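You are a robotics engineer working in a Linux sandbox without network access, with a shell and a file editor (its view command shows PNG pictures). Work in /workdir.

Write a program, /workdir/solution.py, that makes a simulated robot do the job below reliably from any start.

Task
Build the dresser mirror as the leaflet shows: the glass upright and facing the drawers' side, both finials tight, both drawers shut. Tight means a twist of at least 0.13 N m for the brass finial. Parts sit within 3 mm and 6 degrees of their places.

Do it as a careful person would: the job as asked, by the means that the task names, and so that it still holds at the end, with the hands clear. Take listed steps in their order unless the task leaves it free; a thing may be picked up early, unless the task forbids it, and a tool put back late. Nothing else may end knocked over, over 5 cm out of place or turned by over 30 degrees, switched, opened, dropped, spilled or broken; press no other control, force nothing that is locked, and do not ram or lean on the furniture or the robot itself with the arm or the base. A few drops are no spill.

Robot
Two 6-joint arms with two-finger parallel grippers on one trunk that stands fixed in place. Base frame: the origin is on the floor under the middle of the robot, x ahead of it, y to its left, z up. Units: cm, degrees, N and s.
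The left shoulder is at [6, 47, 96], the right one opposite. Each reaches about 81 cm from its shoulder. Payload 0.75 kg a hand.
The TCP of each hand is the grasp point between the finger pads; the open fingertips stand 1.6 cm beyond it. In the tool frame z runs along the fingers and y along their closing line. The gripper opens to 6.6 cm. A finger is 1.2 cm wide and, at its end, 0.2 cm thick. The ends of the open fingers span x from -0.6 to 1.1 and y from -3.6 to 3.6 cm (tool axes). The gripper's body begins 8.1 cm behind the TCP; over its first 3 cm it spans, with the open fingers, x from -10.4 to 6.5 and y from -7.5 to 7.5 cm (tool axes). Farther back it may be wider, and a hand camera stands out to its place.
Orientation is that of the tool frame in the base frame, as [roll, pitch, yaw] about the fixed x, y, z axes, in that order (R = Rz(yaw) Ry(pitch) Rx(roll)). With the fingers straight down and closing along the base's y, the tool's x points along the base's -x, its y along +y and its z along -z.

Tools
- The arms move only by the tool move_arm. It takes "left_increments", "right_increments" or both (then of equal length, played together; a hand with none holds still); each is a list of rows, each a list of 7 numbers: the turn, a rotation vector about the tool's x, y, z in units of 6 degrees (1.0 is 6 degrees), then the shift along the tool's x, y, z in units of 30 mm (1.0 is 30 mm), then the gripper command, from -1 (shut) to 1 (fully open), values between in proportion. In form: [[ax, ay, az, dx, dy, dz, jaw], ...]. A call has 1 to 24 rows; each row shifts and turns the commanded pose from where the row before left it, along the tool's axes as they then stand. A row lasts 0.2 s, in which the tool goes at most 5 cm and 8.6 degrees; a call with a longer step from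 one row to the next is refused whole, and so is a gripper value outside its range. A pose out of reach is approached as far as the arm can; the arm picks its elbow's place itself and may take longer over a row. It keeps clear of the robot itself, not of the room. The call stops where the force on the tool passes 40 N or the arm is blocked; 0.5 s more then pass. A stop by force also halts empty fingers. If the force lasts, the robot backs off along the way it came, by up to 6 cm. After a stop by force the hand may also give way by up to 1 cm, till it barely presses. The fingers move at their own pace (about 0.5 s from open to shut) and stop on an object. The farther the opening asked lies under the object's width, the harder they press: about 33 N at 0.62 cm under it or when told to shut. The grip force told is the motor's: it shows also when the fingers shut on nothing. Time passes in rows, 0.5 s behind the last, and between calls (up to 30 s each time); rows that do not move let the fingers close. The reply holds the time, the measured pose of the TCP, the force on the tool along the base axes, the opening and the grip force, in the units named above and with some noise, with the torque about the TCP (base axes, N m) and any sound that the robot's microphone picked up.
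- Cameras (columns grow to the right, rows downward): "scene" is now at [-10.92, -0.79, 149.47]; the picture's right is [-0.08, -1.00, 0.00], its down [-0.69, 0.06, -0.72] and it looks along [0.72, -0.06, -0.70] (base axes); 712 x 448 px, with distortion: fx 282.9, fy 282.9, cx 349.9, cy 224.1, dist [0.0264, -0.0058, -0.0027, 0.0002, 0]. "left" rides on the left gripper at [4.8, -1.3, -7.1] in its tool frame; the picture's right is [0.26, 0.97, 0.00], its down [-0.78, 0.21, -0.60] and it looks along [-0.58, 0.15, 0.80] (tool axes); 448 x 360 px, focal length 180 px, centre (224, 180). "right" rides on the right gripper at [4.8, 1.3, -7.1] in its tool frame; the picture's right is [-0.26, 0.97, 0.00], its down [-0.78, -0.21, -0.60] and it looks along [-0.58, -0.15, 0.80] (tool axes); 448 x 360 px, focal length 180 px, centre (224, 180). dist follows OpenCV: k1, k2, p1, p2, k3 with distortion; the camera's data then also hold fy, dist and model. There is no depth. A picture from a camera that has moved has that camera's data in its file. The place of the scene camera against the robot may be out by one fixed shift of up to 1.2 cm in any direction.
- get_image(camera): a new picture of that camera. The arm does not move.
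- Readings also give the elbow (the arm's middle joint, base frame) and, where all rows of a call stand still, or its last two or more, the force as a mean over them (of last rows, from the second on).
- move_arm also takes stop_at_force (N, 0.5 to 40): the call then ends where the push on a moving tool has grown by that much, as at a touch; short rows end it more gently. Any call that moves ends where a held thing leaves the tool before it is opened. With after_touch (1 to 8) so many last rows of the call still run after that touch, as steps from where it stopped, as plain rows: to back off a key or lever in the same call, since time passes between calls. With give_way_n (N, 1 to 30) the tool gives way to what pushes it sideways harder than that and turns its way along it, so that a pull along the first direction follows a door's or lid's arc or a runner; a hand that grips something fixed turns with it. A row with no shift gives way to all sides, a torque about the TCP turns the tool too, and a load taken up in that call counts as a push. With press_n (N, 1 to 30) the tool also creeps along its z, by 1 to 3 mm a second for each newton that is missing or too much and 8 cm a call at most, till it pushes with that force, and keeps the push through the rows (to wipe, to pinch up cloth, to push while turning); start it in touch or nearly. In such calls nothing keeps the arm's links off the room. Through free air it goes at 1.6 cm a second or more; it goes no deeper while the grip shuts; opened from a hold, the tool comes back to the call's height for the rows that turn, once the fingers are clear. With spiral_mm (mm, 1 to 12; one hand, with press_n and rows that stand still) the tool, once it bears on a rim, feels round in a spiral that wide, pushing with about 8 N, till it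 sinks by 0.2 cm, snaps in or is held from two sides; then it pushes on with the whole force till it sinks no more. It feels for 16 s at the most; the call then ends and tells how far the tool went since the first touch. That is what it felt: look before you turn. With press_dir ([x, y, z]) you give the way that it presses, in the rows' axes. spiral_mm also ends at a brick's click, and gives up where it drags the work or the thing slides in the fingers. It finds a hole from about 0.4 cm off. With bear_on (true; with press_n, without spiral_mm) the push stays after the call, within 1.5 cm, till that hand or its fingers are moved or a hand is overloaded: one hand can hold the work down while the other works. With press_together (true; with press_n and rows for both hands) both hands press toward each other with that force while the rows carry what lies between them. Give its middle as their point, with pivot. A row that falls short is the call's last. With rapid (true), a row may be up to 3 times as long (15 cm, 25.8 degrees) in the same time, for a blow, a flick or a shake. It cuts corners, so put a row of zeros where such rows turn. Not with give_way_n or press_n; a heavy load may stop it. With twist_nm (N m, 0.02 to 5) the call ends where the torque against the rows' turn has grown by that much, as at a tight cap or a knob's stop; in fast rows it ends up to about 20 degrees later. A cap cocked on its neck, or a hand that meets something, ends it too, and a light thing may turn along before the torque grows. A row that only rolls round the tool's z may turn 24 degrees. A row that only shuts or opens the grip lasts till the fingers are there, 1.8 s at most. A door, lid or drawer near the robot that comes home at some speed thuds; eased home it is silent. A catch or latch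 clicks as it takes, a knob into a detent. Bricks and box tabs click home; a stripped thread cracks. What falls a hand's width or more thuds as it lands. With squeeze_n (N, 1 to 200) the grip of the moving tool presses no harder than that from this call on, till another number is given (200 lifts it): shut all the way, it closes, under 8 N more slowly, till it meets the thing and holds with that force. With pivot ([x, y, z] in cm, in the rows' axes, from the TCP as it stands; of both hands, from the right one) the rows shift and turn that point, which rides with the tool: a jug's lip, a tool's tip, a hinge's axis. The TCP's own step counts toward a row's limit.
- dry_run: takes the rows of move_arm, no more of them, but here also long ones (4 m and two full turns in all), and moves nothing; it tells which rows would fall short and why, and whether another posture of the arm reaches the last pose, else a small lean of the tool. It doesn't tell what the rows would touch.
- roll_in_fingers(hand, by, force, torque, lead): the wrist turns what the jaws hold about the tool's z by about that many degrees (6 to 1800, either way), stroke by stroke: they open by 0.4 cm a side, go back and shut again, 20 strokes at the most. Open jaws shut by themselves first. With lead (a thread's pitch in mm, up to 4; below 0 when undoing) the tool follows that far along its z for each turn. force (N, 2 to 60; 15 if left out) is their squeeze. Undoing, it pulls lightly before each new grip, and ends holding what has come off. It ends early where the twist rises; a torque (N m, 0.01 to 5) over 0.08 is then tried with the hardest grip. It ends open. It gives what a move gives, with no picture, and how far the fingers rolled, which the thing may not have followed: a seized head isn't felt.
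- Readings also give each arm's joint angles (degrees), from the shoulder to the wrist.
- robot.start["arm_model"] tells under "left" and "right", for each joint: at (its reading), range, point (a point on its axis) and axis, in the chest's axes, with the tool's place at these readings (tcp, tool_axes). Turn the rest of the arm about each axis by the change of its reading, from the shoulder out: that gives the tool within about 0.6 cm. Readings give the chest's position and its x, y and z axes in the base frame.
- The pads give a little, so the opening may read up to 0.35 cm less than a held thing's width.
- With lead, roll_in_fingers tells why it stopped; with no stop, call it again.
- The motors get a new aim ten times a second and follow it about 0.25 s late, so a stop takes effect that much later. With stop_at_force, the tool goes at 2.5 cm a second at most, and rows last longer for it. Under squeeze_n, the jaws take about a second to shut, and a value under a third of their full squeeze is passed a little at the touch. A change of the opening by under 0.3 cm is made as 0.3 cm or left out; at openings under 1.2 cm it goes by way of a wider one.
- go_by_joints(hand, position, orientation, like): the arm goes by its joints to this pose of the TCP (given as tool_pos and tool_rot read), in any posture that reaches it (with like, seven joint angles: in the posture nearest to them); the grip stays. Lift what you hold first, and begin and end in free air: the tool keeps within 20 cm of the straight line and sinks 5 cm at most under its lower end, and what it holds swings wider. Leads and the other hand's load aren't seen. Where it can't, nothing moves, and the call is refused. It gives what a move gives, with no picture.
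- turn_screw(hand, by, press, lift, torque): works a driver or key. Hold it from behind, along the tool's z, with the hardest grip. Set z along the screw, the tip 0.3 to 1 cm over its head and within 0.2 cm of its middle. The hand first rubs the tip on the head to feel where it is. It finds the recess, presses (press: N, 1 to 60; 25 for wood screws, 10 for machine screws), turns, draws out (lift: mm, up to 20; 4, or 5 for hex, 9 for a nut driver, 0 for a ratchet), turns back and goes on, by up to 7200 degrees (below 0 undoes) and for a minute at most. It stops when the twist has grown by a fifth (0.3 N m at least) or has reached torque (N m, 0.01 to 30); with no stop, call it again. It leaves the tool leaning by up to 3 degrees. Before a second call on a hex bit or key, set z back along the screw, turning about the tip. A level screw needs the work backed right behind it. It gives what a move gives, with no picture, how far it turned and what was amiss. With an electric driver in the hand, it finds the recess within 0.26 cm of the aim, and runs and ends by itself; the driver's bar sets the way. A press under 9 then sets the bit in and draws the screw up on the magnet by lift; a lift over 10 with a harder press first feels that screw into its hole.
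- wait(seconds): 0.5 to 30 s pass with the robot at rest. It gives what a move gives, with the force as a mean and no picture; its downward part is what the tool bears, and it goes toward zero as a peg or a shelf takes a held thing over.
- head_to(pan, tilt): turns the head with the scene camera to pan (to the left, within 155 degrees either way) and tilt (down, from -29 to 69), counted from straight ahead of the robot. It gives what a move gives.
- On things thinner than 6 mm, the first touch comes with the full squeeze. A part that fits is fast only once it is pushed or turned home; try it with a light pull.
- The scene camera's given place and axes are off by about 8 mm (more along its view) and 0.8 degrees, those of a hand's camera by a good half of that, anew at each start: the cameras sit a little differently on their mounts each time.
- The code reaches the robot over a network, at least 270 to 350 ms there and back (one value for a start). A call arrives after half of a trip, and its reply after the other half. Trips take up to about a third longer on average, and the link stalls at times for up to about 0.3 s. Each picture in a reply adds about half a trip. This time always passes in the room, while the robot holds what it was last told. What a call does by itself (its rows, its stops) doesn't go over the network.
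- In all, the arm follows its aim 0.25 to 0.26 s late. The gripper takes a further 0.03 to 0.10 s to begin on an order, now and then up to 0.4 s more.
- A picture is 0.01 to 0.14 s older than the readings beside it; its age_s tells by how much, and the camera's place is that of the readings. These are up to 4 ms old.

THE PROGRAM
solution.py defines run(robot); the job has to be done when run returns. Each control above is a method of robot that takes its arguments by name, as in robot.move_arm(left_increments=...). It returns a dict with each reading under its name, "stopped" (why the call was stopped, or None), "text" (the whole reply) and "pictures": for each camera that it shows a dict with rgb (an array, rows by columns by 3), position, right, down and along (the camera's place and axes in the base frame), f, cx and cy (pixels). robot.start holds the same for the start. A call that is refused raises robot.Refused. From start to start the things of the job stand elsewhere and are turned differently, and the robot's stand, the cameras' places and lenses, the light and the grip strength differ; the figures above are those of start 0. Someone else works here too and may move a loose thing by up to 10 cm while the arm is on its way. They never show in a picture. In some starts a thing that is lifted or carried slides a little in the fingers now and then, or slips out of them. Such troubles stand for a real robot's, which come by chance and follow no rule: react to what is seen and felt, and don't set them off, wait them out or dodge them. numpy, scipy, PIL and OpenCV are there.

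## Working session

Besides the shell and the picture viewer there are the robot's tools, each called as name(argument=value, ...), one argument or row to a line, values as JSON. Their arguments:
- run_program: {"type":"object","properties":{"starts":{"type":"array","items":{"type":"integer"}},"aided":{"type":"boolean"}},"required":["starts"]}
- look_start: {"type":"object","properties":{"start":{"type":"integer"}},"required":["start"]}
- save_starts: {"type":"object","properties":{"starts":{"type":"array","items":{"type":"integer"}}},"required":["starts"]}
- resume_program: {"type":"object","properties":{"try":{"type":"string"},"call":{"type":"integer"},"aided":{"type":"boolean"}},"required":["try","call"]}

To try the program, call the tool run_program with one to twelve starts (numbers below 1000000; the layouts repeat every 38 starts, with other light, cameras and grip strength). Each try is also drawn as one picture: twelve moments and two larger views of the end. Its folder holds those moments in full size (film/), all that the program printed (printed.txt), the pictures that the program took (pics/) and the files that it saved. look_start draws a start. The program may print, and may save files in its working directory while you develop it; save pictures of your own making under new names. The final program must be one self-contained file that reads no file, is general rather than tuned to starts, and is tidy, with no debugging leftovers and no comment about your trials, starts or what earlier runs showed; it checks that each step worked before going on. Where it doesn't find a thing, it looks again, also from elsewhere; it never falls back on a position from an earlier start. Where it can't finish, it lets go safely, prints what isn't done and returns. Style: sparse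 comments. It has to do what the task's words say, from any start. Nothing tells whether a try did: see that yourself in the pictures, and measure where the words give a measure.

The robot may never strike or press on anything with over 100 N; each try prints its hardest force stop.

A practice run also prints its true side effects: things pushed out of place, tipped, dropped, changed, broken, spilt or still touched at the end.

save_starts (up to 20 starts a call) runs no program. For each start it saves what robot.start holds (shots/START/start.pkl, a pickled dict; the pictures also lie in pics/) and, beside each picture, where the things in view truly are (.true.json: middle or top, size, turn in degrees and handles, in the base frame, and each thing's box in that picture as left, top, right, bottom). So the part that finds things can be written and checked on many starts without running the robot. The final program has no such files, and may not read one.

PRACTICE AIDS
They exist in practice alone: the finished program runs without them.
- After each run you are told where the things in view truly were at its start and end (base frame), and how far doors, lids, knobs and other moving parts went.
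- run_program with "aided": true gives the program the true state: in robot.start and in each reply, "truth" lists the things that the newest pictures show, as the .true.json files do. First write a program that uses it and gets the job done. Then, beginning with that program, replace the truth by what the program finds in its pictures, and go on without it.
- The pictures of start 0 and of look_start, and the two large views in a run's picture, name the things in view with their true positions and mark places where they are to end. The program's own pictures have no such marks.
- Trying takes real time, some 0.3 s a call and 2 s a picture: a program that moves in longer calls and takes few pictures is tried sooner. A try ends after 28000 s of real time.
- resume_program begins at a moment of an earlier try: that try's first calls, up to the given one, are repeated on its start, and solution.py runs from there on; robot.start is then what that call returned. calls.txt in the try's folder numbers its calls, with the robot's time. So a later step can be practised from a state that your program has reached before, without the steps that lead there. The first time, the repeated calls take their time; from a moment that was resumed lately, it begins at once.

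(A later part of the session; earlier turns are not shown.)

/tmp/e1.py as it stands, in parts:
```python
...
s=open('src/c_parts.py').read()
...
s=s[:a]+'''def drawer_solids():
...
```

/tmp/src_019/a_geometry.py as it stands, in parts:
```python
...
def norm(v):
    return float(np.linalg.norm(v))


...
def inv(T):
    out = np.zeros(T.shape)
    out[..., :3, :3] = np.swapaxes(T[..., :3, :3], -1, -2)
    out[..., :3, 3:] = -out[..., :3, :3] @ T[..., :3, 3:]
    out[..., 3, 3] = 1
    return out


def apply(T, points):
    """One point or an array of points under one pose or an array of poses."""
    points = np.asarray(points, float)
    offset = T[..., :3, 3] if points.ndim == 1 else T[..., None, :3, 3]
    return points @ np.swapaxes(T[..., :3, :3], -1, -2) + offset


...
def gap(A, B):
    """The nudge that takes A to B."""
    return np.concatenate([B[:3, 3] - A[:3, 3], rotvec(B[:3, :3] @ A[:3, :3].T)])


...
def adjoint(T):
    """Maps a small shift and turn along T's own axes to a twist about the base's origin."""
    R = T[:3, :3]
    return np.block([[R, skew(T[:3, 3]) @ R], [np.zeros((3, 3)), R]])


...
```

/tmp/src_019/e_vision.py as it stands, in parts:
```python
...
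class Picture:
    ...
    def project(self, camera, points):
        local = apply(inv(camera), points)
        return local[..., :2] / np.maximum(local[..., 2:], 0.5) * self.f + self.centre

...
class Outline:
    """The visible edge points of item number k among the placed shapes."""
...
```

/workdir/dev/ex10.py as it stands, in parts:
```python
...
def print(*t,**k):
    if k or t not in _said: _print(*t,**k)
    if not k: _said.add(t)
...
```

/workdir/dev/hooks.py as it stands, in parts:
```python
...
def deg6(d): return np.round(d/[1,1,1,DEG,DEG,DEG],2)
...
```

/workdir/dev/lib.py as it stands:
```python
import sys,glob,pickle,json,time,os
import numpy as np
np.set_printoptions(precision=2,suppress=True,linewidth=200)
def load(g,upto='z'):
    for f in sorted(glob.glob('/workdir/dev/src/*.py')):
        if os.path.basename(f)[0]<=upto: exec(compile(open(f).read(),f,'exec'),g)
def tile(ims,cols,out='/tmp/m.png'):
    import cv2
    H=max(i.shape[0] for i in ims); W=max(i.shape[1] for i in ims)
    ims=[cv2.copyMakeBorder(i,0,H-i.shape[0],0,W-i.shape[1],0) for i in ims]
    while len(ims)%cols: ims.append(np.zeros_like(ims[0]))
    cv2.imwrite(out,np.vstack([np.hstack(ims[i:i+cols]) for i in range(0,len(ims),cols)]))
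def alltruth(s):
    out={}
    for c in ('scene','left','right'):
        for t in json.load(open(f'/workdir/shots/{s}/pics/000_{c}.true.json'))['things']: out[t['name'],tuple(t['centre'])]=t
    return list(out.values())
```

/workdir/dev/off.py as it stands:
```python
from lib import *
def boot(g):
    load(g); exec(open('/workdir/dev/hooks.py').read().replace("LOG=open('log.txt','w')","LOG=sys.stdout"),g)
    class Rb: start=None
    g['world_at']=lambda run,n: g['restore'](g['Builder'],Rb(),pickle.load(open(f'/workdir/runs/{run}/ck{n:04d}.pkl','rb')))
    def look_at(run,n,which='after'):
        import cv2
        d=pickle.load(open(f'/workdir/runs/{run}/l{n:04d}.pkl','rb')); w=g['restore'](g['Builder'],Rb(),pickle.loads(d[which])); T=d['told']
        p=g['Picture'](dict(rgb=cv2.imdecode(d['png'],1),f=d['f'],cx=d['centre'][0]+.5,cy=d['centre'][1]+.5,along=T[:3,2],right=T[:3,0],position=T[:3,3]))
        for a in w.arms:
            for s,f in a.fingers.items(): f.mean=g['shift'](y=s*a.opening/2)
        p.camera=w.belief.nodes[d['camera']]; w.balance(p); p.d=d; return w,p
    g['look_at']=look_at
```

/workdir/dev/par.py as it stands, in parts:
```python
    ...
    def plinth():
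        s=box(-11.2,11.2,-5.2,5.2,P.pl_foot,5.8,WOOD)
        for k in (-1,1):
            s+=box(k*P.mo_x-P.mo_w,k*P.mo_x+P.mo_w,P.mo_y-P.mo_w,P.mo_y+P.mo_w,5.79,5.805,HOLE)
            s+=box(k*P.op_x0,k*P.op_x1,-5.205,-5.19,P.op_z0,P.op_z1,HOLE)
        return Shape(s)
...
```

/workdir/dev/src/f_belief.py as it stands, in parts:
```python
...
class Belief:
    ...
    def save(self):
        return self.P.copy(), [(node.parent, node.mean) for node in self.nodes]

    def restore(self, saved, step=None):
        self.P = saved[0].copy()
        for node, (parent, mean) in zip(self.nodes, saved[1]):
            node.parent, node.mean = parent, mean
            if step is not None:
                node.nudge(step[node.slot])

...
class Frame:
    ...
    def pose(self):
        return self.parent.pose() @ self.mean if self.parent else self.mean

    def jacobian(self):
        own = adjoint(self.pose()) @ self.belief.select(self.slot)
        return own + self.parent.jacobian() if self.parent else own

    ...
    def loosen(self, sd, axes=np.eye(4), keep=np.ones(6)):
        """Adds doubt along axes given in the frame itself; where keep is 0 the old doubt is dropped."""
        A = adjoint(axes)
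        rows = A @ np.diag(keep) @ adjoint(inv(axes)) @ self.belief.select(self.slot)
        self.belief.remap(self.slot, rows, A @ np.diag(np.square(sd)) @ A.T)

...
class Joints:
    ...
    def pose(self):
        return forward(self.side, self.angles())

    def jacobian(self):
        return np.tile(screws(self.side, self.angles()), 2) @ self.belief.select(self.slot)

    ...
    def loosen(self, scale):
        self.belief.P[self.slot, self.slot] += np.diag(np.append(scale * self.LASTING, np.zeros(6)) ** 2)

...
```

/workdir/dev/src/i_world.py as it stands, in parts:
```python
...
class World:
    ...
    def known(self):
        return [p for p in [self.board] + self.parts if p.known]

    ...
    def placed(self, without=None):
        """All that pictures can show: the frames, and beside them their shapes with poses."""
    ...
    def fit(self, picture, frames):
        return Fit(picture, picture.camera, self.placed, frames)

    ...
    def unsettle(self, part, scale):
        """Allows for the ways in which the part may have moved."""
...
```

```bash
cd /workdir/dev && ./lg 028_start13 380 700 "  mv \|CHECKPOINT" 190 | cut -c1-190 | head -230
```

```text
[380] plan drawer right 0 cost 1.5 take 0.7 direct
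[383] look right boa:0.86/216 dra:0.90/189  pli err[-0.3  0.   0.2] t0
[385] look right boa:0.81/197 dra:0.91/159  pli err[-0.3  0.   0.2] t0
[385]   near [0.01 0.12 0.09]
[386]   reached [-0.15 -0.02  0.09]
[387]   jaw r 0.0 -> 0.32 24.7 [ 52.01 -61.37  77.15]
[390] look right boa:1.00/7 dra:0.75/93  dra err[-0.6 -0.1  0.2] t0 pli err[-0.3  0.   0.2] t0
[390]   sits [ 0.17  0.   -0.15] Support(share=np.float64(0.7500000000000001), amount=np.float64(92.79999999999998), merit=np.float32(28.179888))
[393] look right dra:0.98/93  dra err[-0.2 -0.   0.2] t0 pli err[-0.3  0.   0.2] t0
[393]   sits [ 0.19 -0.01 -0.14] Support(share=np.float64(0.982758620689655), amount=np.float64(92.8), merit=np.float32(77.20502))
[393] TROUBLE the left arm has no place to look from
[396] look right pli:0.37/38 boa:0.85/68 dra:0.82/94  dra err[-0.4 -0.1  0.3] t0 pli err[-0.3  0.   0.2] t0
[399]   jaw r 2.2 -> 2.2 0.0 [ 45.1  -20.85  78.14]
[402] look right pli:0.16/56 boa:0.96/124 dra:0.94/179 dra:0.86/102  pli err[-0.3  0.   0.2] t0
[405] look head boa:0.96/404 mir:0.99/47 upr:0.67/46 rai:0.99/63 dra:0.96/39 dra:0.90/98 fin:0.81/47 fin:0.86/47 
[406] look right upr:0.41/52 boa:0.96/488 mir:0.86/332 upr:0.70/130 rai:0.97/170 dra:0.88/216 fin:0.89/95 
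[406] find plinth True [(262, 0.9), (252, 0.83), (222, 0.95)] [40.81 -2.7  78.09]  pli err[-0.1 -0.   0.3] t0 1.9s
[406] plan drawer left 32 cost 6.2 take 0.7 spot [44.28 49.44 74.08]
[409] look left boa:1.00/78 dra:0.94/232  pli err[-0.1 -0.   0.3] t0
[411] look left boa:1.00/48 dra:0.88/215  pli err[-0.1 -0.   0.3] t0
[411]   near [ 0.05 -0.03 -0.07]
[412]   reached [ 0.04 -0.05  0.09]
[413]   jaw l 0.0 -> 0.32 24.2 [63.16 24.29 78.15]
[416] look left boa:0.95/20 dra:0.89/141  dra err[-0.2 -0.1  0.3] t1 pli err[-0.1 -0.   0.3] t0
[416]   sits [ 0.07 -0.01 -0.17] Support(share=np.float64(0.8941009239516704), amount=np.float64(140.7), merit=np.float32(87.07756))
[419] look left upr:0.42/23 boa:0.91/155 pli:0.82/44 dra:0.86/138  dra err[-0.1  0.1  0.3] t0 pli err[-0.1 -0.   0.3] t0
[422]   jaw l 2.2 -> 2.2 0.0 [44.64 53.01 77.25]
[425] look left boa:0.92/238 pli:0.63/17 dra:0.90/231  pli err[-0.1  0.   0.3] t0
[425] plan drawer left 29 cost 1.5 take 0.7 direct
[427] look left boa:0.90/30 dra:0.98/188  pli err[-0.1  0.   0.3] t0
[429] look left boa:0.93/28 dra:0.99/162  pli err[-0.1  0.   0.3] t0
[429]   near [ 0.02  0.1  -0.01]
[430]   reached [ 0.1   0.06 -0.04]
[431]   jaw l 0.0 -> 0.32 24.5 [44.98 52.52 77.24]
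[434] look left boa:1.00/46 dra:0.99/100  dra err[-0.2  0.   0.2] t0 pli err[-0.1  0.   0.3] t0
[434]   sits [-0.03  0.   -0.02] Support(share=np.float64(0.9900199600798403), amount=np.float64(100.19999999999999), merit=np.float32(79.792656))
[437] look left boa:0.61/15 dra:0.96/103  dra err[-0.1  0.   0.3] t1 pli err[-0.1  0.   0.3] t0
[437]   sits [-0.02  0.01  0.05] Support(share=np.float64(0.9612027158098934), amount=np.float64(103.1), merit=np.float32(76.65415))
[438]   gaze off blind 89
[439] look right upr:0.22/41 pli:0.44/157 boa:0.92/125 mir:0.71/93 upr:0.93/28 dra:0.93/71 dra:0.84/140  dra err[-0.1 -0.1  0.3] t1 pli err[-0.1  0.   0.3] t0
[441] look left pli:0.68/79 dra:0.99/102  dra err[-0.1 -0.1  0.3] t3 pli err[-0.5  0.8  0.3] t0
[442] look right upr:0.13/41 upr:0.18/25 pli:0.31/165 boa:0.88/113 mir:0.66/80 dra:0.97/64 dra:0.96/123  dra err[-0.2 -0.1  0.3] t3 pli err[-0.5  1.   0.3] t0
[442] TROUBLE the plinth is not where it was
[446] look left boa:0.98/160 dra:0.92/104  dra err[-0.2  0.1  0.3] t3 pli err[-0.5  1.   0.3] t0
[449]   jaw l 2.2 -> 2.2 0.1 [54.49 17.56 78.52]
[452] look left boa:0.94/166 pli:0.92/90 mir:0.71/41 upr:1.00/8 dra:0.93/190  pli err[-0.   0.4  0.3] t0
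[460] look left boa:0.97/337 pli:0.75/93 upr:0.73/15  pli err[-0.   0.1  0.3] t0
[462] look right pli:0.45/100 boa:1.00/272  pli err[-0.1  0.1  0.3] t0
[465] look right boa:0.60/158 mir:0.60/202 upr:0.75/170 upr:0.82/91 rai:0.72/100 fin:0.86/41 fin:0.72/88 
[465]   inspect upright Support(share=np.float64(0.7497055359246171), amount=np.float64(169.8), merit=np.float32(71.860214))
[468] look head boa:0.96/387 mir:0.95/42 upr:0.88/43 rai:0.57/64 fin:0.61/48 fin:0.79/38 
[469] look right upr:0.23/50 boa:0.83/487 mir:0.60/356 upr:0.54/122 rai:0.87/163 fin:0.71/105 
[469] find plinth False [(217, 0.69), (200, 0.6), (177, 0.82)] [40.94 -2.53 78.11]  2.0s
[469] find drawer True [(164, 0.88), (163, 0.8), (119, 0.84)] [ 41.99 -20.99  77.17]  dra err[-0.4  0.3  0.5] t0 8.0s
[469] find drawer False [(0, 0.3), (0, 0.18), (0, 0.2)] [53.33 20.71 76.88]  7.7s
[469] find plinth True [(224, 0.72), (196, 0.61), (171, 0.8)] [40.57 -2.48 78.05]  pli err[-0.3  0.2  0.2] t0 1.8s
[469] find drawer False [(0, 0.41), (0, 0.16), (0, 0.12)] [53.32 20.69 76.88]  6.5s
[471] look head fin:0.44/9 boa:0.96/490 pli:0.86/201 mir:0.94/151 upr:0.97/35 upr:0.96/30 rai:0.97/109 dra:0.88/130 fin:0.78/52  pli err[-0.3  0.2  0.2] t0
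[472] look right boa:0.94/282 pli:0.82/172 upr:0.93/49 upr:1.00/8 rai:0.94/38 dra:0.94/210 fin:0.79/68  pli err[-0.4  0.2  0.3] t0
[472] find drawer True [(133, 0.86), (132, 0.86), (116, 0.87)] [53.41 20.73 76.89]  dra err[-0.1  0.2  0.2] t0 5.0s
[472] plan drawer right 0 cost 1.5 take 0.7 direct
[474] look right pli:0.11/59 boa:0.99/148 dra:0.92/185  pli err[-0.4  0.2  0.3] t0
[476] look right pli:0.33/27 boa:0.92/132 dra:0.97/148  pli err[-0.4  0.1  0.3] t0
[476]   near [ 0.04 -0.18  0.  ]
[477]   reached [ 0.01 -0.05  0.04]
[478]   jaw r 0.0 -> 0.32 23.9 [ 45.06 -20.78  78.31]
[481] look right pli:0.30/39 boa:0.88/72 dra:0.83/94  dra err[-0.4 -0.   0.3] t1 pli err[-0.4  0.1  0.3] t0
[481]   sits [ 0.07  0.   -0.03] Support(share=np.float64(0.8283898305084745), amount=np.float64(94.39999999999999), merit=np.float32(51.705357))
[484] look right dra:0.97/94  dra err[-0.3  0.1  0.2] t1 pli err[-0.4  0.1  0.3] t0
[484]   sits [ 0.07 -0.   -0.01] Support(share=np.float64(0.9692796610169493), amount=np.float64(94.39999999999998), merit=np.float32(81.93917))
[484] TROUBLE the left arm has no place to look from
[487] look right boa:0.99/84 pli:0.70/44 dra:0.92/94  dra err[-0.4  0.   0.4] t2 pli err[-0.4  0.1  0.3] t0
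[490]   jaw r 2.2 -> 2.2 0.1 [ 48.93 -19.99  78.12]
[493] look right boa:0.93/160 pli:0.90/19 dra:0.91/176 dra:0.84/152  pli err[-0.4  0.1  0.3] t0
[493] plan drawer left 29 cost 1.5 take 0.7 direct
[496] look left boa:0.88/144 pli:0.58/94 mir:0.65/72 upr:0.96/21 dra:0.96/193  pli err[-0.4  0.1  0.3] t0
[498] look left boa:0.86/117 pli:0.84/94 mir:0.65/15 upr:0.85/11 dra:0.96/164  pli err[-0.1  0.5  0.3] t0
[498]   near [ 0.02  0.04 -0.03]
[499]   reached [0.18 0.02 0.04]
[500]   jaw l 0.0 -> 0.32 24.3 [54.6  17.89 78.13]
[503] look left boa:0.96/151 dra:0.92/103  dra err[-0.2  0.1  0.3] t10 pli err[-0.1  0.5  0.3] t0
[503]   sits [-0.17 -0.01  0.25] Support(share=np.float64(0.9249512670565301), amount=np.float64(102.6), merit=np.float32(80.54176))
[506] look left boa:0.72/36 pli:0.78/69 dra:0.97/104  dra err[-0.2  0.3  0.1] t1 pli err[-0.2  0.4  0.3] t0
[506]   sits [-0.15 -0.01  0.25] Support(share=np.float64(0.9731800766283525), amount=np.float64(104.39999999999999), merit=np.float32(96.60463))
[507]   gaze off blind 90
[508] look right boa:0.78/113 pli:0.76/111 mir:0.86/106 upr:0.80/42 upr:1.00/26 dra:0.92/142  dra err[-0.3  0.2  0.2] t0 pli err[-0.2  0.2  0.3] t0
[510] look left boa:0.22/41 pli:0.70/96 dra:0.98/106  dra err[-0.2  0.2  0.1] t0 pli err[-0.2  0.2  0.3] t0
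[511] look right boa:0.83/97 pli:0.72/100 mir:0.88/100 upr:0.78/42 upr:0.99/26 dra:0.85/152  dra err[-0.3  0.2  0.1] t0 pli err[-0.2  0.2  0.2] t0
[511]   lined [[-0.05, -0.06, -0.23]]
[512]   lined [[-0.08, -0.09, -0.03]]
[513]   felt [[0.04, -7.91, 0.09]]
[514] look right boa:0.87/72 pli:0.76/98 mir:0.87/100 upr:0.80/42 upr:0.95/25 dra:0.94/115  dra err[-0.3  0.2  0.1] t0 pli err[-0.2  0.2  0.2] t0
[515] look left pli:0.85/173 dra:0.97/99  dra err[-0.3  0.2  0.1] t0 pli err[-0.4  0.3  0.2] t0
[515]   misfit [[0.09, -7.75, 0.1]]
[516]   felt [[0.06, -3.71, 0.1]]
[517] look right boa:0.67/36 pli:0.78/99 mir:0.91/96 upr:0.78/42 upr:1.00/15 dra:0.99/66  dra err[-0.3  0.2  0.2] t0 pli err[-0.3  0.2  0.2] t0
[518] look left pli:0.97/86 dra:0.98/32  dra err[-0.3  0.2  0.2] t0 pli err[-0.3  0.2  0.2] t0
[518]   misfit [[-0.01, -3.79, 0.17]]
[519]   jaw l 2.2 -> 2.2 0.1 [33.32 -1.73 79.87]
[522] look left boa:1.00/27 pli:0.87/141 mir:0.64/3 upr:0.88/7 dra:0.95/117  pli err[-0.3  0.2  0.2] t0
[523] look right boa:0.92/76 pli:0.79/96 mir:0.94/98 upr:0.75/41 upr:1.00/24 dra:0.84/125  pli err[-0.3  0.2  0.2] t0
[523]   released [ 0.05 -3.81 -0.05  1.99 -0.17 -0.23]
[523] push left 0 0.8465593293426719
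[526] look left pli:0.45/62 boa:0.84/25 dra:0.94/108  pli err[-0.3  0.2  0.2] t0
[528]   pushed [-0.11 -0.27 -0.17  0.18  0.44 -0.14]
[530] look left pli:0.66/198 dra:0.70/122  pli err[-0.2  0.   0.2] t0
[530]   shut [ 0.04 -0.06 -0.01 -0.07  0.2   0.03]
[530] plan drawer right 0 cost 6.8 take 0.7 spot [ 58.67 -59.57  74.19]
[534] look right boa:0.90/182 pli:0.95/20 dra:0.91/182  pli err[-0.3 -0.   0.2] t0
[536] look right pli:0.40/18 boa:0.76/127 dra:0.91/154  pli err[-0.3 -0.   0.2] t0
[536]   near [ 0.1  -0.08  0.01]
[537]   reached [ 0.09 -0.04  0.05]
[538]   jaw r 0.0 -> 0.32 23.6 [ 49.01 -20.11  78.1 ]
[541] look right boa:0.99/82 pli:0.75/40 dra:0.93/90  dra err[-0.4 -0.   0.3] t0 pli err[-0.3  0.1  0.2] t0
[541]   sits [-0.03  0.   -0.13] Support(share=np.float64(0.927857935627081), amount=np.float64(90.1), merit=np.float32(69.32051))
[543] look right boa:0.93/30 dra:0.89/90  dra err[-0.5 -0.   0.3] t1 pli err[-0.3  0.1  0.2] t0
[546]   jaw r 2.2 -> 2.2 0.1 [ 58.58 -62.72  76.95]
[549] look right dra:0.99/178  pli err[-0.3  0.1  0.2] t0
[549] noplan drawer [ 55.92 -61.22  76.02] take 0.7 give inf
[549] TROUBLE no grasp brings the drawer to its place
[549] plan drawer right 29 cost 2.1 take 0.7 direct
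[551] look right boa:0.94/15 dra:0.92/192  pli err[-0.3  0.1  0.2] t0
[553] look right dra:0.92/176  pli err[-0.3  0.1  0.2] t0
[553]   near [-0.05 -0.06 -0.03]
[554]   reached [ 0.07 -0.02 -0.05]
[555]   jaw r 0.0 -> 0.32 23.5 [ 55.82 -58.21  77.34]
[558] look right boa:0.92/28 dra:0.89/111  dra err[-0.4  0.1  0.3] t0 pli err[-0.3  0.1  0.2] t0
[558]   sits [ 0.    0.01 -0.02] Support(share=np.float64(0.8883888388838883), amount=np.float64(111.1), merit=np.float32(49.909096))
[561] look right dra:0.96/111  dra err[-0.3 -0.   0.3] t1 pli err[-0.3  0.1  0.2] t0
[561]   sits [ 0.    0.01 -0.02] Support(share=np.float64(0.9629963898916968), amount=np.float64(110.79999999999998), merit=np.float32(105.02138))
[562]   gaze off blind 68
[563] look left boa:0.94/193 pli:0.88/178 mir:0.87/202 upr:0.97/96 upr:0.95/73 dra:0.91/200 dra:0.78/76  dra err[-0.3  0.1  0.3] t1 pli err[-0.3  0.1  0.2] t0
[565] look right dra:0.97/111  dra err[-0.2  0.1  0.3] t0 pli err[-0.2  0.1  0.2] t0
[566] look left boa:0.94/153 pli:0.95/129 mir:0.88/194 upr:0.98/90 upr:0.99/72 dra:0.90/233 dra:0.86/79  dra err[-0.2  0.2  0.3] t0 pli err[-0.2  0.1  0.2] t0
[566]   lined [[0.08, -0.06, -0.08]]
[567]   lined [[0.02, -0.04, 0.0]]
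[568]   felt [[-0.09, -8.49, 0.02]]
[569] look left boa:0.96/134 pli:0.95/112 mir:0.85/194 upr:0.97/88 upr:0.99/70 dra:0.94/202 dra:0.76/79  dra err[-0.3  0.2  0.3] t0 pli err[-0.2  0.1  0.2] t0
[570] look right dra:0.99/108  dra err[-0.3  0.1  0.3] t0 pli err[-0.2  0.1  0.2] t0
[570]   misfit [[-0.07, -8.51, 0.07]]
[572]   gaze off blind 68
[573] look left boa:0.89/199 pli:0.91/292 mir:0.91/89 upr:0.89/28 upr:0.87/9 dra:0.94/295 dra:0.87/93  dra err[-0.3  0.2  0.4] t0 pli err[-0.2  0.1  0.2] t0
[575] look right dra:0.99/108  dra err[-0.3  0.2  0.3] t0 pli err[-0.2  0.1  0.2] t0
[576] look left boa:0.92/159 pli:0.89/218 mir:0.91/89 upr:0.94/29 upr:0.87/9 dra:0.93/290 dra:0.91/93  dra err[-0.3  0.2  0.4] t0 pli err[-0.2  0.1  0.2] t0
[576]   lined [[-0.08, -0.05, -0.09]]
[577]   lined [[0.01, 0.01, 0.06]]
[578]   felt [[-0.13, -8.43, 0.11]]
[579] look left boa:0.92/155 pli:0.89/196 mir:0.90/90 upr:0.95/30 upr:0.94/10 dra:0.96/259 dra:0.81/96  dra err[-0.3  0.2  0.3] t1 pli err[-0.2  0.1  0.2] t0
[580] look right dra:0.99/108  dra err[-0.3  0.1  0.3] t1 pli err[-0.2  0.1  0.2] t0
[580]   misfit [[-0.14, -8.46, 0.15]]
[582]   gaze off blind 68
[583] look left boa:0.93/196 pli:0.89/290 mir:0.91/90 upr:0.91/28 upr:1.00/9 dra:0.95/292 dra:0.87/90  dra err[-0.3  0.2  0.3] t0 pli err[-0.2  0.1  0.2] t0
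[585] look right dra:0.98/108  dra err[-0.3  0.2  0.3] t1 pli err[-0.2  0.1  0.2] t0
[586] look left boa:0.97/161 pli:0.92/229 mir:0.93/89 upr:0.92/28 upr:0.83/9 dra:0.89/288 dra:0.81/92  dra err[-0.3  0.1  0.3] t1 pli err[-0.2  0.1  0.2] t0
[586]   lined [[-0.03, 0.07, -0.04]]
[587]   felt [[-0.08, -7.91, 0.21]]
[588] look left boa:0.96/146 pli:0.94/211 mir:0.91/89 upr:0.91/28 upr:0.83/9 dra:0.94/267 dra:0.76/93  dra err[-0.4  0.2  0.3] t0 pli err[-0.2  0.1  0.2] t0
[589] look right dra:0.32/13 pli:0.57/21 dra:0.84/116  dra err[-0.4  0.2  0.3] t0 pli err[-0.2  0.1  0.2] t0
[589]   misfit [[-0.08, -8.01, 0.24]]
[590]   felt [[-0.13, -3.73, 0.24]]
[591] look left upr:0.29/5 boa:0.96/126 pli:0.87/148 mir:0.85/46 upr:0.87/9 dra:0.93/134 dra:0.86/96  dra err[-0.3  0.2  0.3] t0 pli err[-0.2  0.1  0.2] t0
[592] look right boa:1.00/11 pli:0.98/61 dra:1.00/12 dra:0.91/37  dra err[-0.3  0.1  0.2] t0 pli err[-0.2  0.1  0.2] t0
[592]   misfit [[0.03, -3.67, 0.11]]
[593]   jaw r 2.2 -> 2.2 0.0 [33.75 -8.88 79.56]
[596] look right boa:1.00/31 pli:0.85/91 dra:0.89/95 dra:0.96/56  pli err[-0.2  0.1  0.2] t0
[597] look left boa:0.96/164 pli:0.84/188 mir:0.90/90 upr:0.94/30 upr:0.97/9 dra:0.92/151 dra:0.86/95  pli err[-0.2  0.1  0.2] t0
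[597]   released [-0.03 -3.62 -0.12  1.23 -0.37 -0.77]
[597] push right 0 0.8608966429498426
[601] look right dra:0.84/106 dra:0.73/58  pli err[-0.2  0.   0.2] t0
[603]   pushed [-0.17  0.24 -0.25 -0.08  0.64  0.16]
[605] look right boa:1.00/8 pli:0.64/90 dra:0.61/114 dra:0.65/83  pli err[-0.3  0.1  0.2] t0
[605]   shut [-0.01 -0.04 -0.01  0.03  0.02  0.05]
[609] look left boa:0.98/232 pli:0.97/117 mir:0.93/254 upr:0.90/70 upr:0.99/102 rai:0.93/125 dra:0.83/50 dra:1.00/4 fin:0.95/76 fin:0.89/77  pli err[-0.2  0.   0.2] t0
[612] look right boa:0.94/289 pli:0.78/107 mir:0.91/260 upr:0.99/101 upr:0.93/68 rai:0.91/137 dra:0.67/3 dra:0.83/42 fin:0.86/73 fin:0.89/72  pli err[-0.2  0.1  0.2] t0
[614] look head boa:0.98/590 pli:0.97/116 mir:0.96/157 upr:0.95/50 upr:1.00/33 rai:0.98/117 dra:0.89/47 dra:0.83/38 fin:0.90/51 fin:0.91/53  pli err[-0.2  0.1  0.2] t0
[614]   final mirror [ 0.03 -0.01 -0.02  0.08  0.01  0.37] False
[614]   final upright [-0.02  0.   -0.   -0.01 -0.02  0.45] False
[614]   final upright [ 0.02  0.01  0.   -0.02  0.04 -0.84] False
[614]   final rail [-0.06  0.05  0.01  0.49 -0.07  0.14] False
[614]   final drawer [-0.04 -0.06 -0.    0.22 -0.04 -0.08] False
[614]   final drawer [-0.01 -0.03 -0.    0.14  0.04  0.01] False
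[614]   final finial [-0.   -0.04  0.13  0.2  -0.02  0.  ] False
[614]   final finial [ 0.02 -0.01  0.06  0.26 -0.17 -0.01] False
[614] cpu 137.158050104
```

View /workdir/runs/028_start13/film.png

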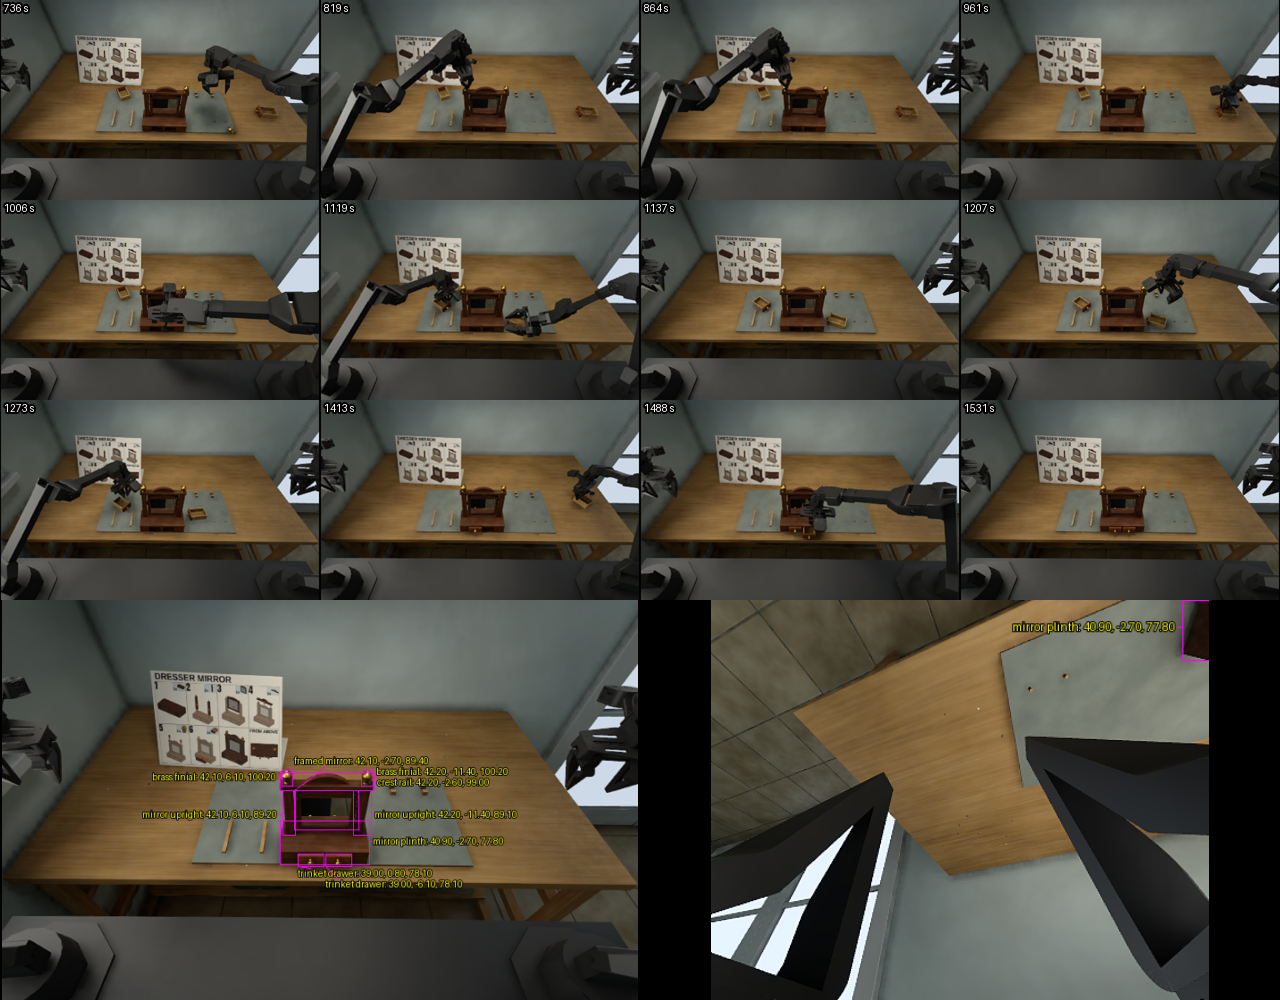

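```bash
cd /workdir/dev && cat sheet.py | head -20; python3 sheet.py 028_start13 2 0.8 402,439,441,474
```

```text
import sys,glob,cv2
from lib import *
# sheet.py run_dir cols scale [first [last]] | list
d=sys.argv[1]; cols=int(sys.argv[2]); sc=float(sys.argv[3]); fs=sorted(glob.glob(f'/workdir/runs/{d}/o*.jpg'))
num=lambda f:int(f[-8:-4])
a=sys.argv[4:]
if len(a)==1 and ',' in a[0]: fs=[f for f in fs if str(num(f)) in a[0].split(',')]
elif a: fs=[f for f in fs if num(f)>=int(a[0]) and (len(a)<2 or num(f)<=int(a[1]))]
ims=[]
for f in fs[:24]:
    im=cv2.imread(f)
    if im.shape[1]>1000:
        lab=im[:28,:200].copy(); im=cv2.resize(im[230:710,380:977],(896,720)); im[:28,:200]=lab
    ims.append(cv2.resize(im,None,fx=sc,fy=sc,interpolation=cv2.INTER_AREA))
tile(ims,cols); print([num(f) for f in fs])
[402, 439, 441, 474]
```

View /tmp/m.png

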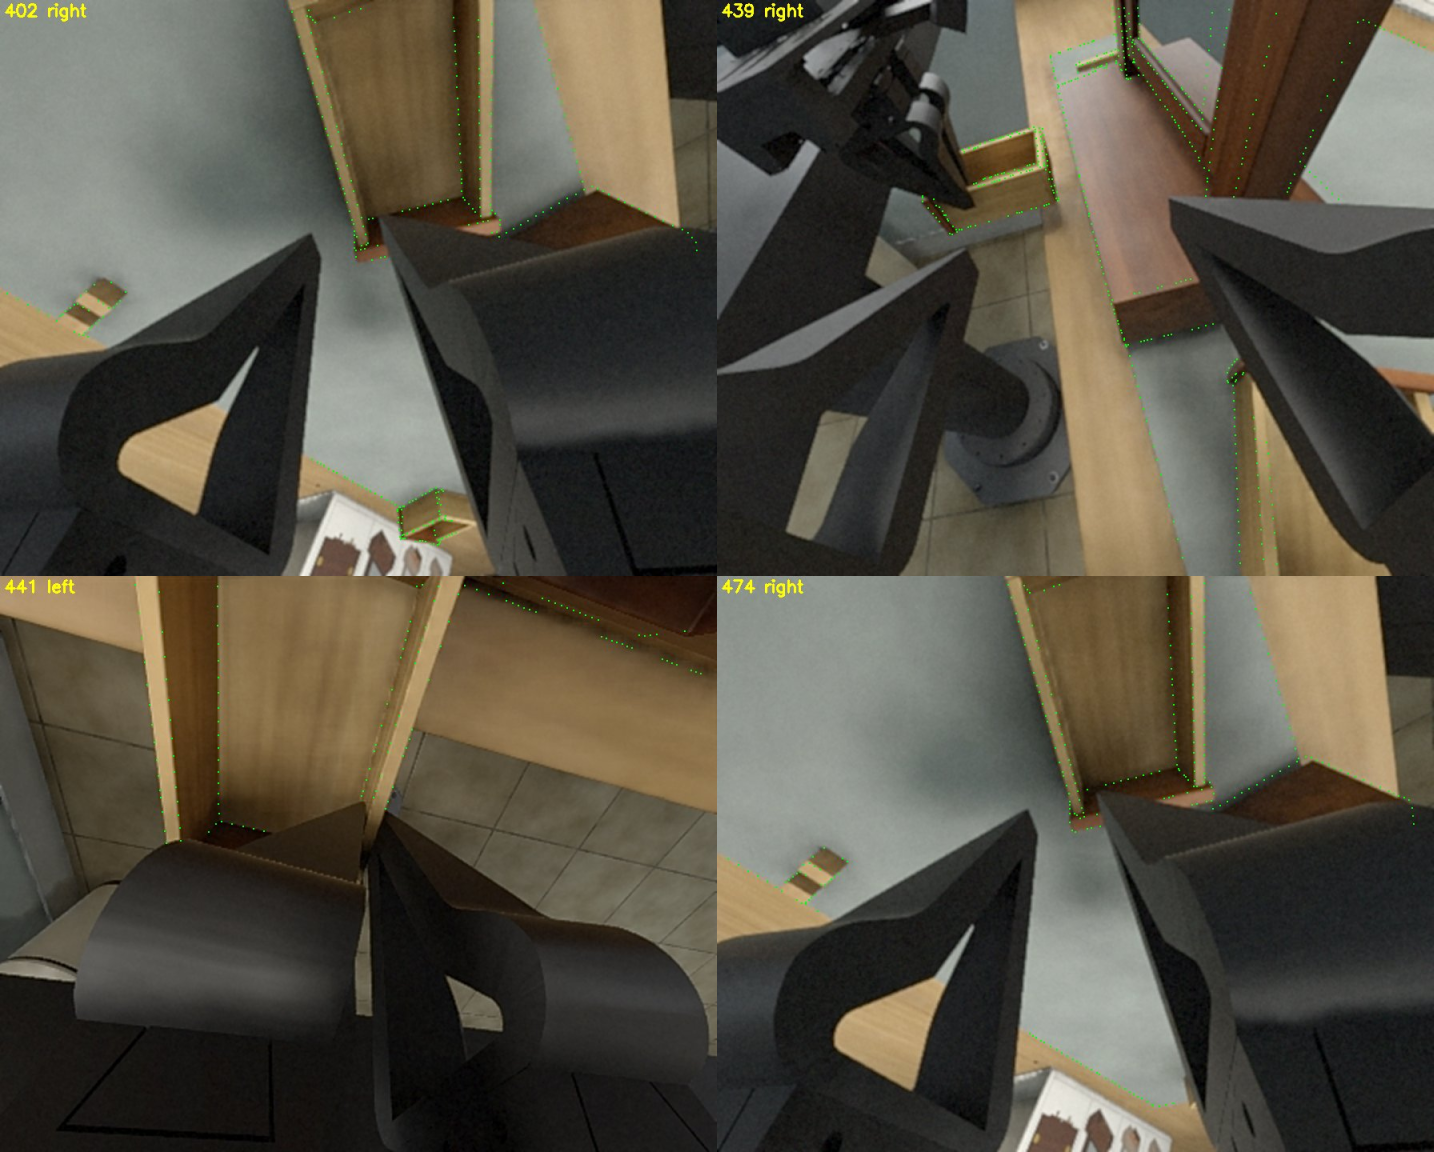

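```bash
cd /workdir/dev && cat lib.py | head -40; cat zoom.py; cat > /tmp/a1.py <<'E'
import sys; sys.path.insert(0,'/workdir/dev')
from off import *; boot(globals())
for n in (396,402,439,441,442,474,476):
    w,p=look_at('028_start13',n,'before')
    J=w.plinth.jacobian()-p.camera.jacobian(); A=np.linalg.inv(adjoint(w.plinth.pose()))@J
    print(n,'rel sd',deg6(np.sqrt(np.diag(A@w.belief.P@A.T))))
    s0=w.belief.save(); T0=inv(p.camera.pose())@w.plinth.pose(); C0=p.camera.pose()
    for name,prep in (('asis',lambda:None),('plinth1',lambda:w.unsettle(w.plinth,1)),('arm',lambda:p.camera.parent.loosen(0.3))):
        w.belief.restore(s0); prep(); P0=w.plinth.pose(); f=w.fit(p,w.known())
        print('   ',name,' '.join(f"{k.kind[:3]}:{s.share:.2f}/{s.amount:.0f}" for k,s in f.support.items()),'cam',deg6(gap(C0,p.camera.pose())),'pl',deg6(gap(P0,w.plinth.pose())))
E
OMP_NUM_THREADS=1 python3 /tmp/a1.py
```

```text
import sys,glob,pickle,json,time,os
import numpy as np
np.set_printoptions(precision=2,suppress=True,linewidth=200)
def load(g,upto='z'):
    for f in sorted(glob.glob('/workdir/dev/src/*.py')):
        if os.path.basename(f)[0]<=upto: exec(compile(open(f).read(),f,'exec'),g)
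def tile(ims,cols,out='/tmp/m.png'):
    import cv2
    H=max(i.shape[0] for i in ims); W=max(i.shape[1] for i in ims)
    ims=[cv2.copyMakeBorder(i,0,H-i.shape[0],0,W-i.shape[1],0) for i in ims]
    while len(ims)%cols: ims.append(np.zeros_like(ims[0]))
    cv2.imwrite(out,np.vstack([np.hstack(ims[i:i+cols]) for i in range(0,len(ims),cols)]))
def alltruth(s):
    out={}
    for c in ('scene','left','right'):
        for t in json.load(open(f'/workdir/shots/{s}/pics/000_{c}.true.json'))['things']: out[t['name'],tuple(t['centre'])]=t
    return list(out.values())
import sys; sys.path.insert(0,'/workdir/dev')
from off import *
boot(globals())
# zoom.py run half_cm what n,n,...   what: held | kind
run,half,what=sys.argv[1],float(sys.argv[2]),sys.argv[3]; ims=[]
for n in map(int,sys.argv[4].split(',')):
    try: w,p=look_at(run,n)
    except FileNotFoundError: continue
    C=p.camera.pose()
    if what=='held': part=[a.held for a in w.arms if a.held][0]; pt=apply(part.pose(),MATING[part.kind][0])
    else: part=min([q for q in w.of_kind(what) if q.known],key=lambda q:norm(q.middle()-C[:3,3])); pt=part.middle()
    c=p.project(C,pt); r=half*p.f/norm(pt-C[:3,3]); k=150/r
    M=np.array([[k,0,150-k*c[0]],[0,k,150-k*c[1]]]); im=cv2.warpAffine((255*(p.rgb[...,::-1]/255.)**.6).astype('u1'),M,(300,300),flags=cv2.INTER_CUBIC)
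    frames,items=w.placed()
    for i,f in enumerate(frames):
        if isinstance(f,Part):
            o=Outline(p,C,items,i)
            if len(o.points):
                for u,v in p.project(C,apply(f.pose(),o.points))@M[:,:2].T+M[:,2]: cv2.circle(im,(int(u),int(v)),1,(0,255,0),-1)
    g=w.plinth.pose()[:3,:3].T@unit(pt-C[:3,3]); cv2.putText(im,f"{n} {np.round(g,1)}",(3,14),0,.45,(0,255,255),1); ims.append(im)
tile(ims,min(len(ims),int(sys.argv[5]) if len(sys.argv)>5 else 5))
396 rel sd [0.18 0.22 0.18 0.34 0.29 0.4 ]
    asis boa:0.87/68 pli:0.37/38 dra:0.82/94 cam [-0.03  0.01 -0.04  0.02  0.08 -0.03] pl [ 0.01 -0.    0.   -0.01 -0.    0.03]
    plinth1 boa:0.88/68 pli:0.49/40 dra:0.82/94 cam [-0.03  0.01 -0.04  0.    0.08 -0.01] pl [ 0.17 -0.    0.   -0.01 -0.01  0.23]
    arm boa:0.88/68 pli:0.39/38 dra:0.82/94 cam [-0.04  0.02 -0.05  0.04  0.08 -0.05] pl [ 0.01 -0.    0.   -0.01 -0.    0.04]
402 rel sd [0.16 0.18 0.15 0.27 0.27 0.38]
    asis boa:0.97/124 pli:0.36/56 dra:0.94/179 dra:0.87/98 cam [-0.02  0.03 -0.03  0.03  0.01 -0.07] pl [ 0.03 -0.03 -0.01 -0.   -0.01  0.09]
    plinth1 boa:0.97/122 pli:0.55/55 dra:0.95/179 dra:0.85/100 cam [-0.01  0.02 -0.04  0.02 -0.   -0.04] pl [ 0.12 -0.16 -0.    0.   -0.01  0.2 ]
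    arm boa:0.97/122 pli:0.34/56 dra:0.95/179 dra:0.87/98 cam [-0.04  0.06 -0.05  0.   -0.03 -0.12] pl [ 0.03 -0.02 -0.01 -0.01 -0.01  0.09]
439 rel sd [0.15 0.24 0.21 0.4  0.4  0.37]
    asis boa:0.94/125 pli:0.41/158 mir:0.71/100 upr:0.18/41 upr:0.90/28 dra:0.97/68 dra:0.87/141 cam [ 0.02  0.06  0.12  0.32 -0.05 -0.04] pl [ 0.02 -0.02 -0.01  0.1   0.1   0.07]
    plinth1 boa:0.94/124 pli:0.51/151 mir:0.65/101 upr:0.35/40 upr:0.80/28 dra:0.95/71 dra:0.87/141 cam [ 0.02  0.04  0.12  0.34 -0.02 -0.07] pl [ 0.02 -0.39 -0.01 -0.01  0.06  0.14]
    arm boa:0.95/130 pli:0.42/158 mir:0.69/98 upr:0.25/40 upr:0.89/28 dra:0.90/74 dra:0.87/138 cam [-0.02  0.2   0.1   0.26 -0.15 -0.1 ] pl [ 0.02 -0.   -0.02  0.23  0.05  0.16]
441 rel sd [0.15 0.1  0.13 0.3  0.34 0.34]
    asis boa:0.58/42 pli:0.57/65 dra:0.99/103 cam [ 0.04  0.    0.02 -0.02 -0.04  0.  ] pl [-0.01 -0.    0.   -0.01  0.   -0.01]
    plinth1 boa:0.76/33 pli:0.44/78 dra:0.99/102 cam [ 0.03 -0.02  0.04 -0.06 -0.06 -0.01] pl [-0.26  0.03  0.   -0.01  0.02 -0.33]
    arm boa:0.19/45 pli:0.47/79 dra:0.99/102 cam [ 0.26  0.08  0.07  0.07 -0.4  -0.01] pl [-0.01  0.    0.   -0.01  0.02 -0.02]
442 rel sd [0.24 0.12 0.07 0.29 0.3  0.4 ]
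    asis boa:0.92/126 pli:0.53/157 mir:0.70/92 upr:0.15/41 upr:0.95/25 dra:0.94/63 dra:0.80/132 cam [-0.02  0.03  0.01 -0.03 -0.09  0.05] pl [ 0.28 -0.65 -0.02  0.26  0.31 -0.18]
    plinth1 boa:0.87/126 pli:0.41/164 mir:0.70/86 upr:0.11/41 upr:0.91/24 dra:0.97/64 dra:0.95/133 cam [-0.   -0.    0.01  0.01 -0.05  0.  ] pl [ 0.4  -0.11 -0.   -0.16  0.14 -0.58]
    arm boa:0.77/111 pli:0.49/152 mir:0.70/94 upr:0.20/41 upr:0.96/25 dra:0.83/61 dra:0.82/132 cam [-0.13  0.24  0.01 -0.15 -0.55  0.4 ] pl [ 0.17 -0.42 -0.02  0.2   0.16  0.07]
474 rel sd [0.16 0.2  0.17 0.31 0.28 0.31]
    asis boa:0.99/146 pli:0.09/59 dra:0.92/186 cam [-0.08  0.03  0.02 -0.09  0.16 -0.15] pl [-0.02 -0.03  0.   -0.01  0.   -0.03]
    plinth1 boa:0.99/150 pli:0.51/57 dra:0.91/185 cam [-0.08  0.03  0.02 -0.11  0.16 -0.15] pl [-0.11  0.27  0.01 -0.    0.   -0.23]
    arm boa:0.97/150 pli:0.11/59 dra:0.92/186 cam [-0.1   0.09  0.04 -0.21  0.11 -0.23] pl [-0.02 -0.02  0.01 -0.    0.01 -0.03]
476 rel sd [0.09 0.11 0.1  0.21 0.19 0.22]
    asis boa:0.88/131 pli:0.30/27 dra:0.97/148 cam [-0.03  0.02  0.02 -0.07  0.1  -0.13] pl [-0.02 -0.02  0.02 -0.01  0.01 -0.03]
    plinth1 boa:0.91/133 pli:0.12/25 dra:0.96/148 cam [-0.03  0.01  0.01 -0.07  0.07 -0.09] pl [-0.02  0.19  0.02 -0.01  0.01 -0.14]
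    arm boa:0.92/131 pli:0.35/26 dra:0.97/151 cam [-0.04  0.05  0.01 -0.14  0.06 -0.17] pl [-0.02 -0.02  0.01 -0.    0.01 -0.02]
```

```bash
cd /workdir/dev && cat > zp.py <<'E'
import sys; sys.path.insert(0,'/workdir/dev')
from off import *
boot(globals())
# zp.py run cols  n:x,y,z:half ...   point in plinth frame
run=sys.argv[1]; ims=[]; S=460
for a in sys.argv[3:]:
    n,pt,half=a.split(':'); w,p=look_at(run,int(n)); C=p.camera.pose(); pt=apply(w.plinth.pose(),eval(pt)); half=float(half)
    c=p.project(C,pt); r=half*p.f/norm(pt-C[:3,3]); k=S/2/r
    M=np.array([[k,0,S/2-k*c[0]],[0,k,S/2-k*c[1]]]); im=cv2.warpAffine((255*(p.rgb[...,::-1]/255.)**.5).astype('u1'),M,(S,S),flags=cv2.INTER_CUBIC)
    frames,items=w.placed()
    for i,f in enumerate(frames):
        if isinstance(f,Part):
            o=Outline(p,C,items,i)
            if len(o.points):
                for u,v in p.project(C,apply(f.pose(),o.points))@M[:,:2].T+M[:,2]: cv2.circle(im,(int(u),int(v)),1,(0,255,0),-1)
    g=w.plinth.pose()[:3,:3].T@(C[:3,3]-pt); cv2.putText(im,f"{n} eye {np.round(g,1)}",(3,14),0,.45,(0,255,255),1); ims.append(im)
tile(ims,int(sys.argv[2]))
E
OMP_NUM_THREADS=1 python3 zp.py 028_start13 3 402:11.2,-5.2,1:4 439:11.2,-5.2,3:6 439:8.8,1.2,7:6 472:11.2,-5.2,2:6 563:-11.2,-5.2,2:6 612:11.2,-5.2,2:6
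```

```text
(no output)
```

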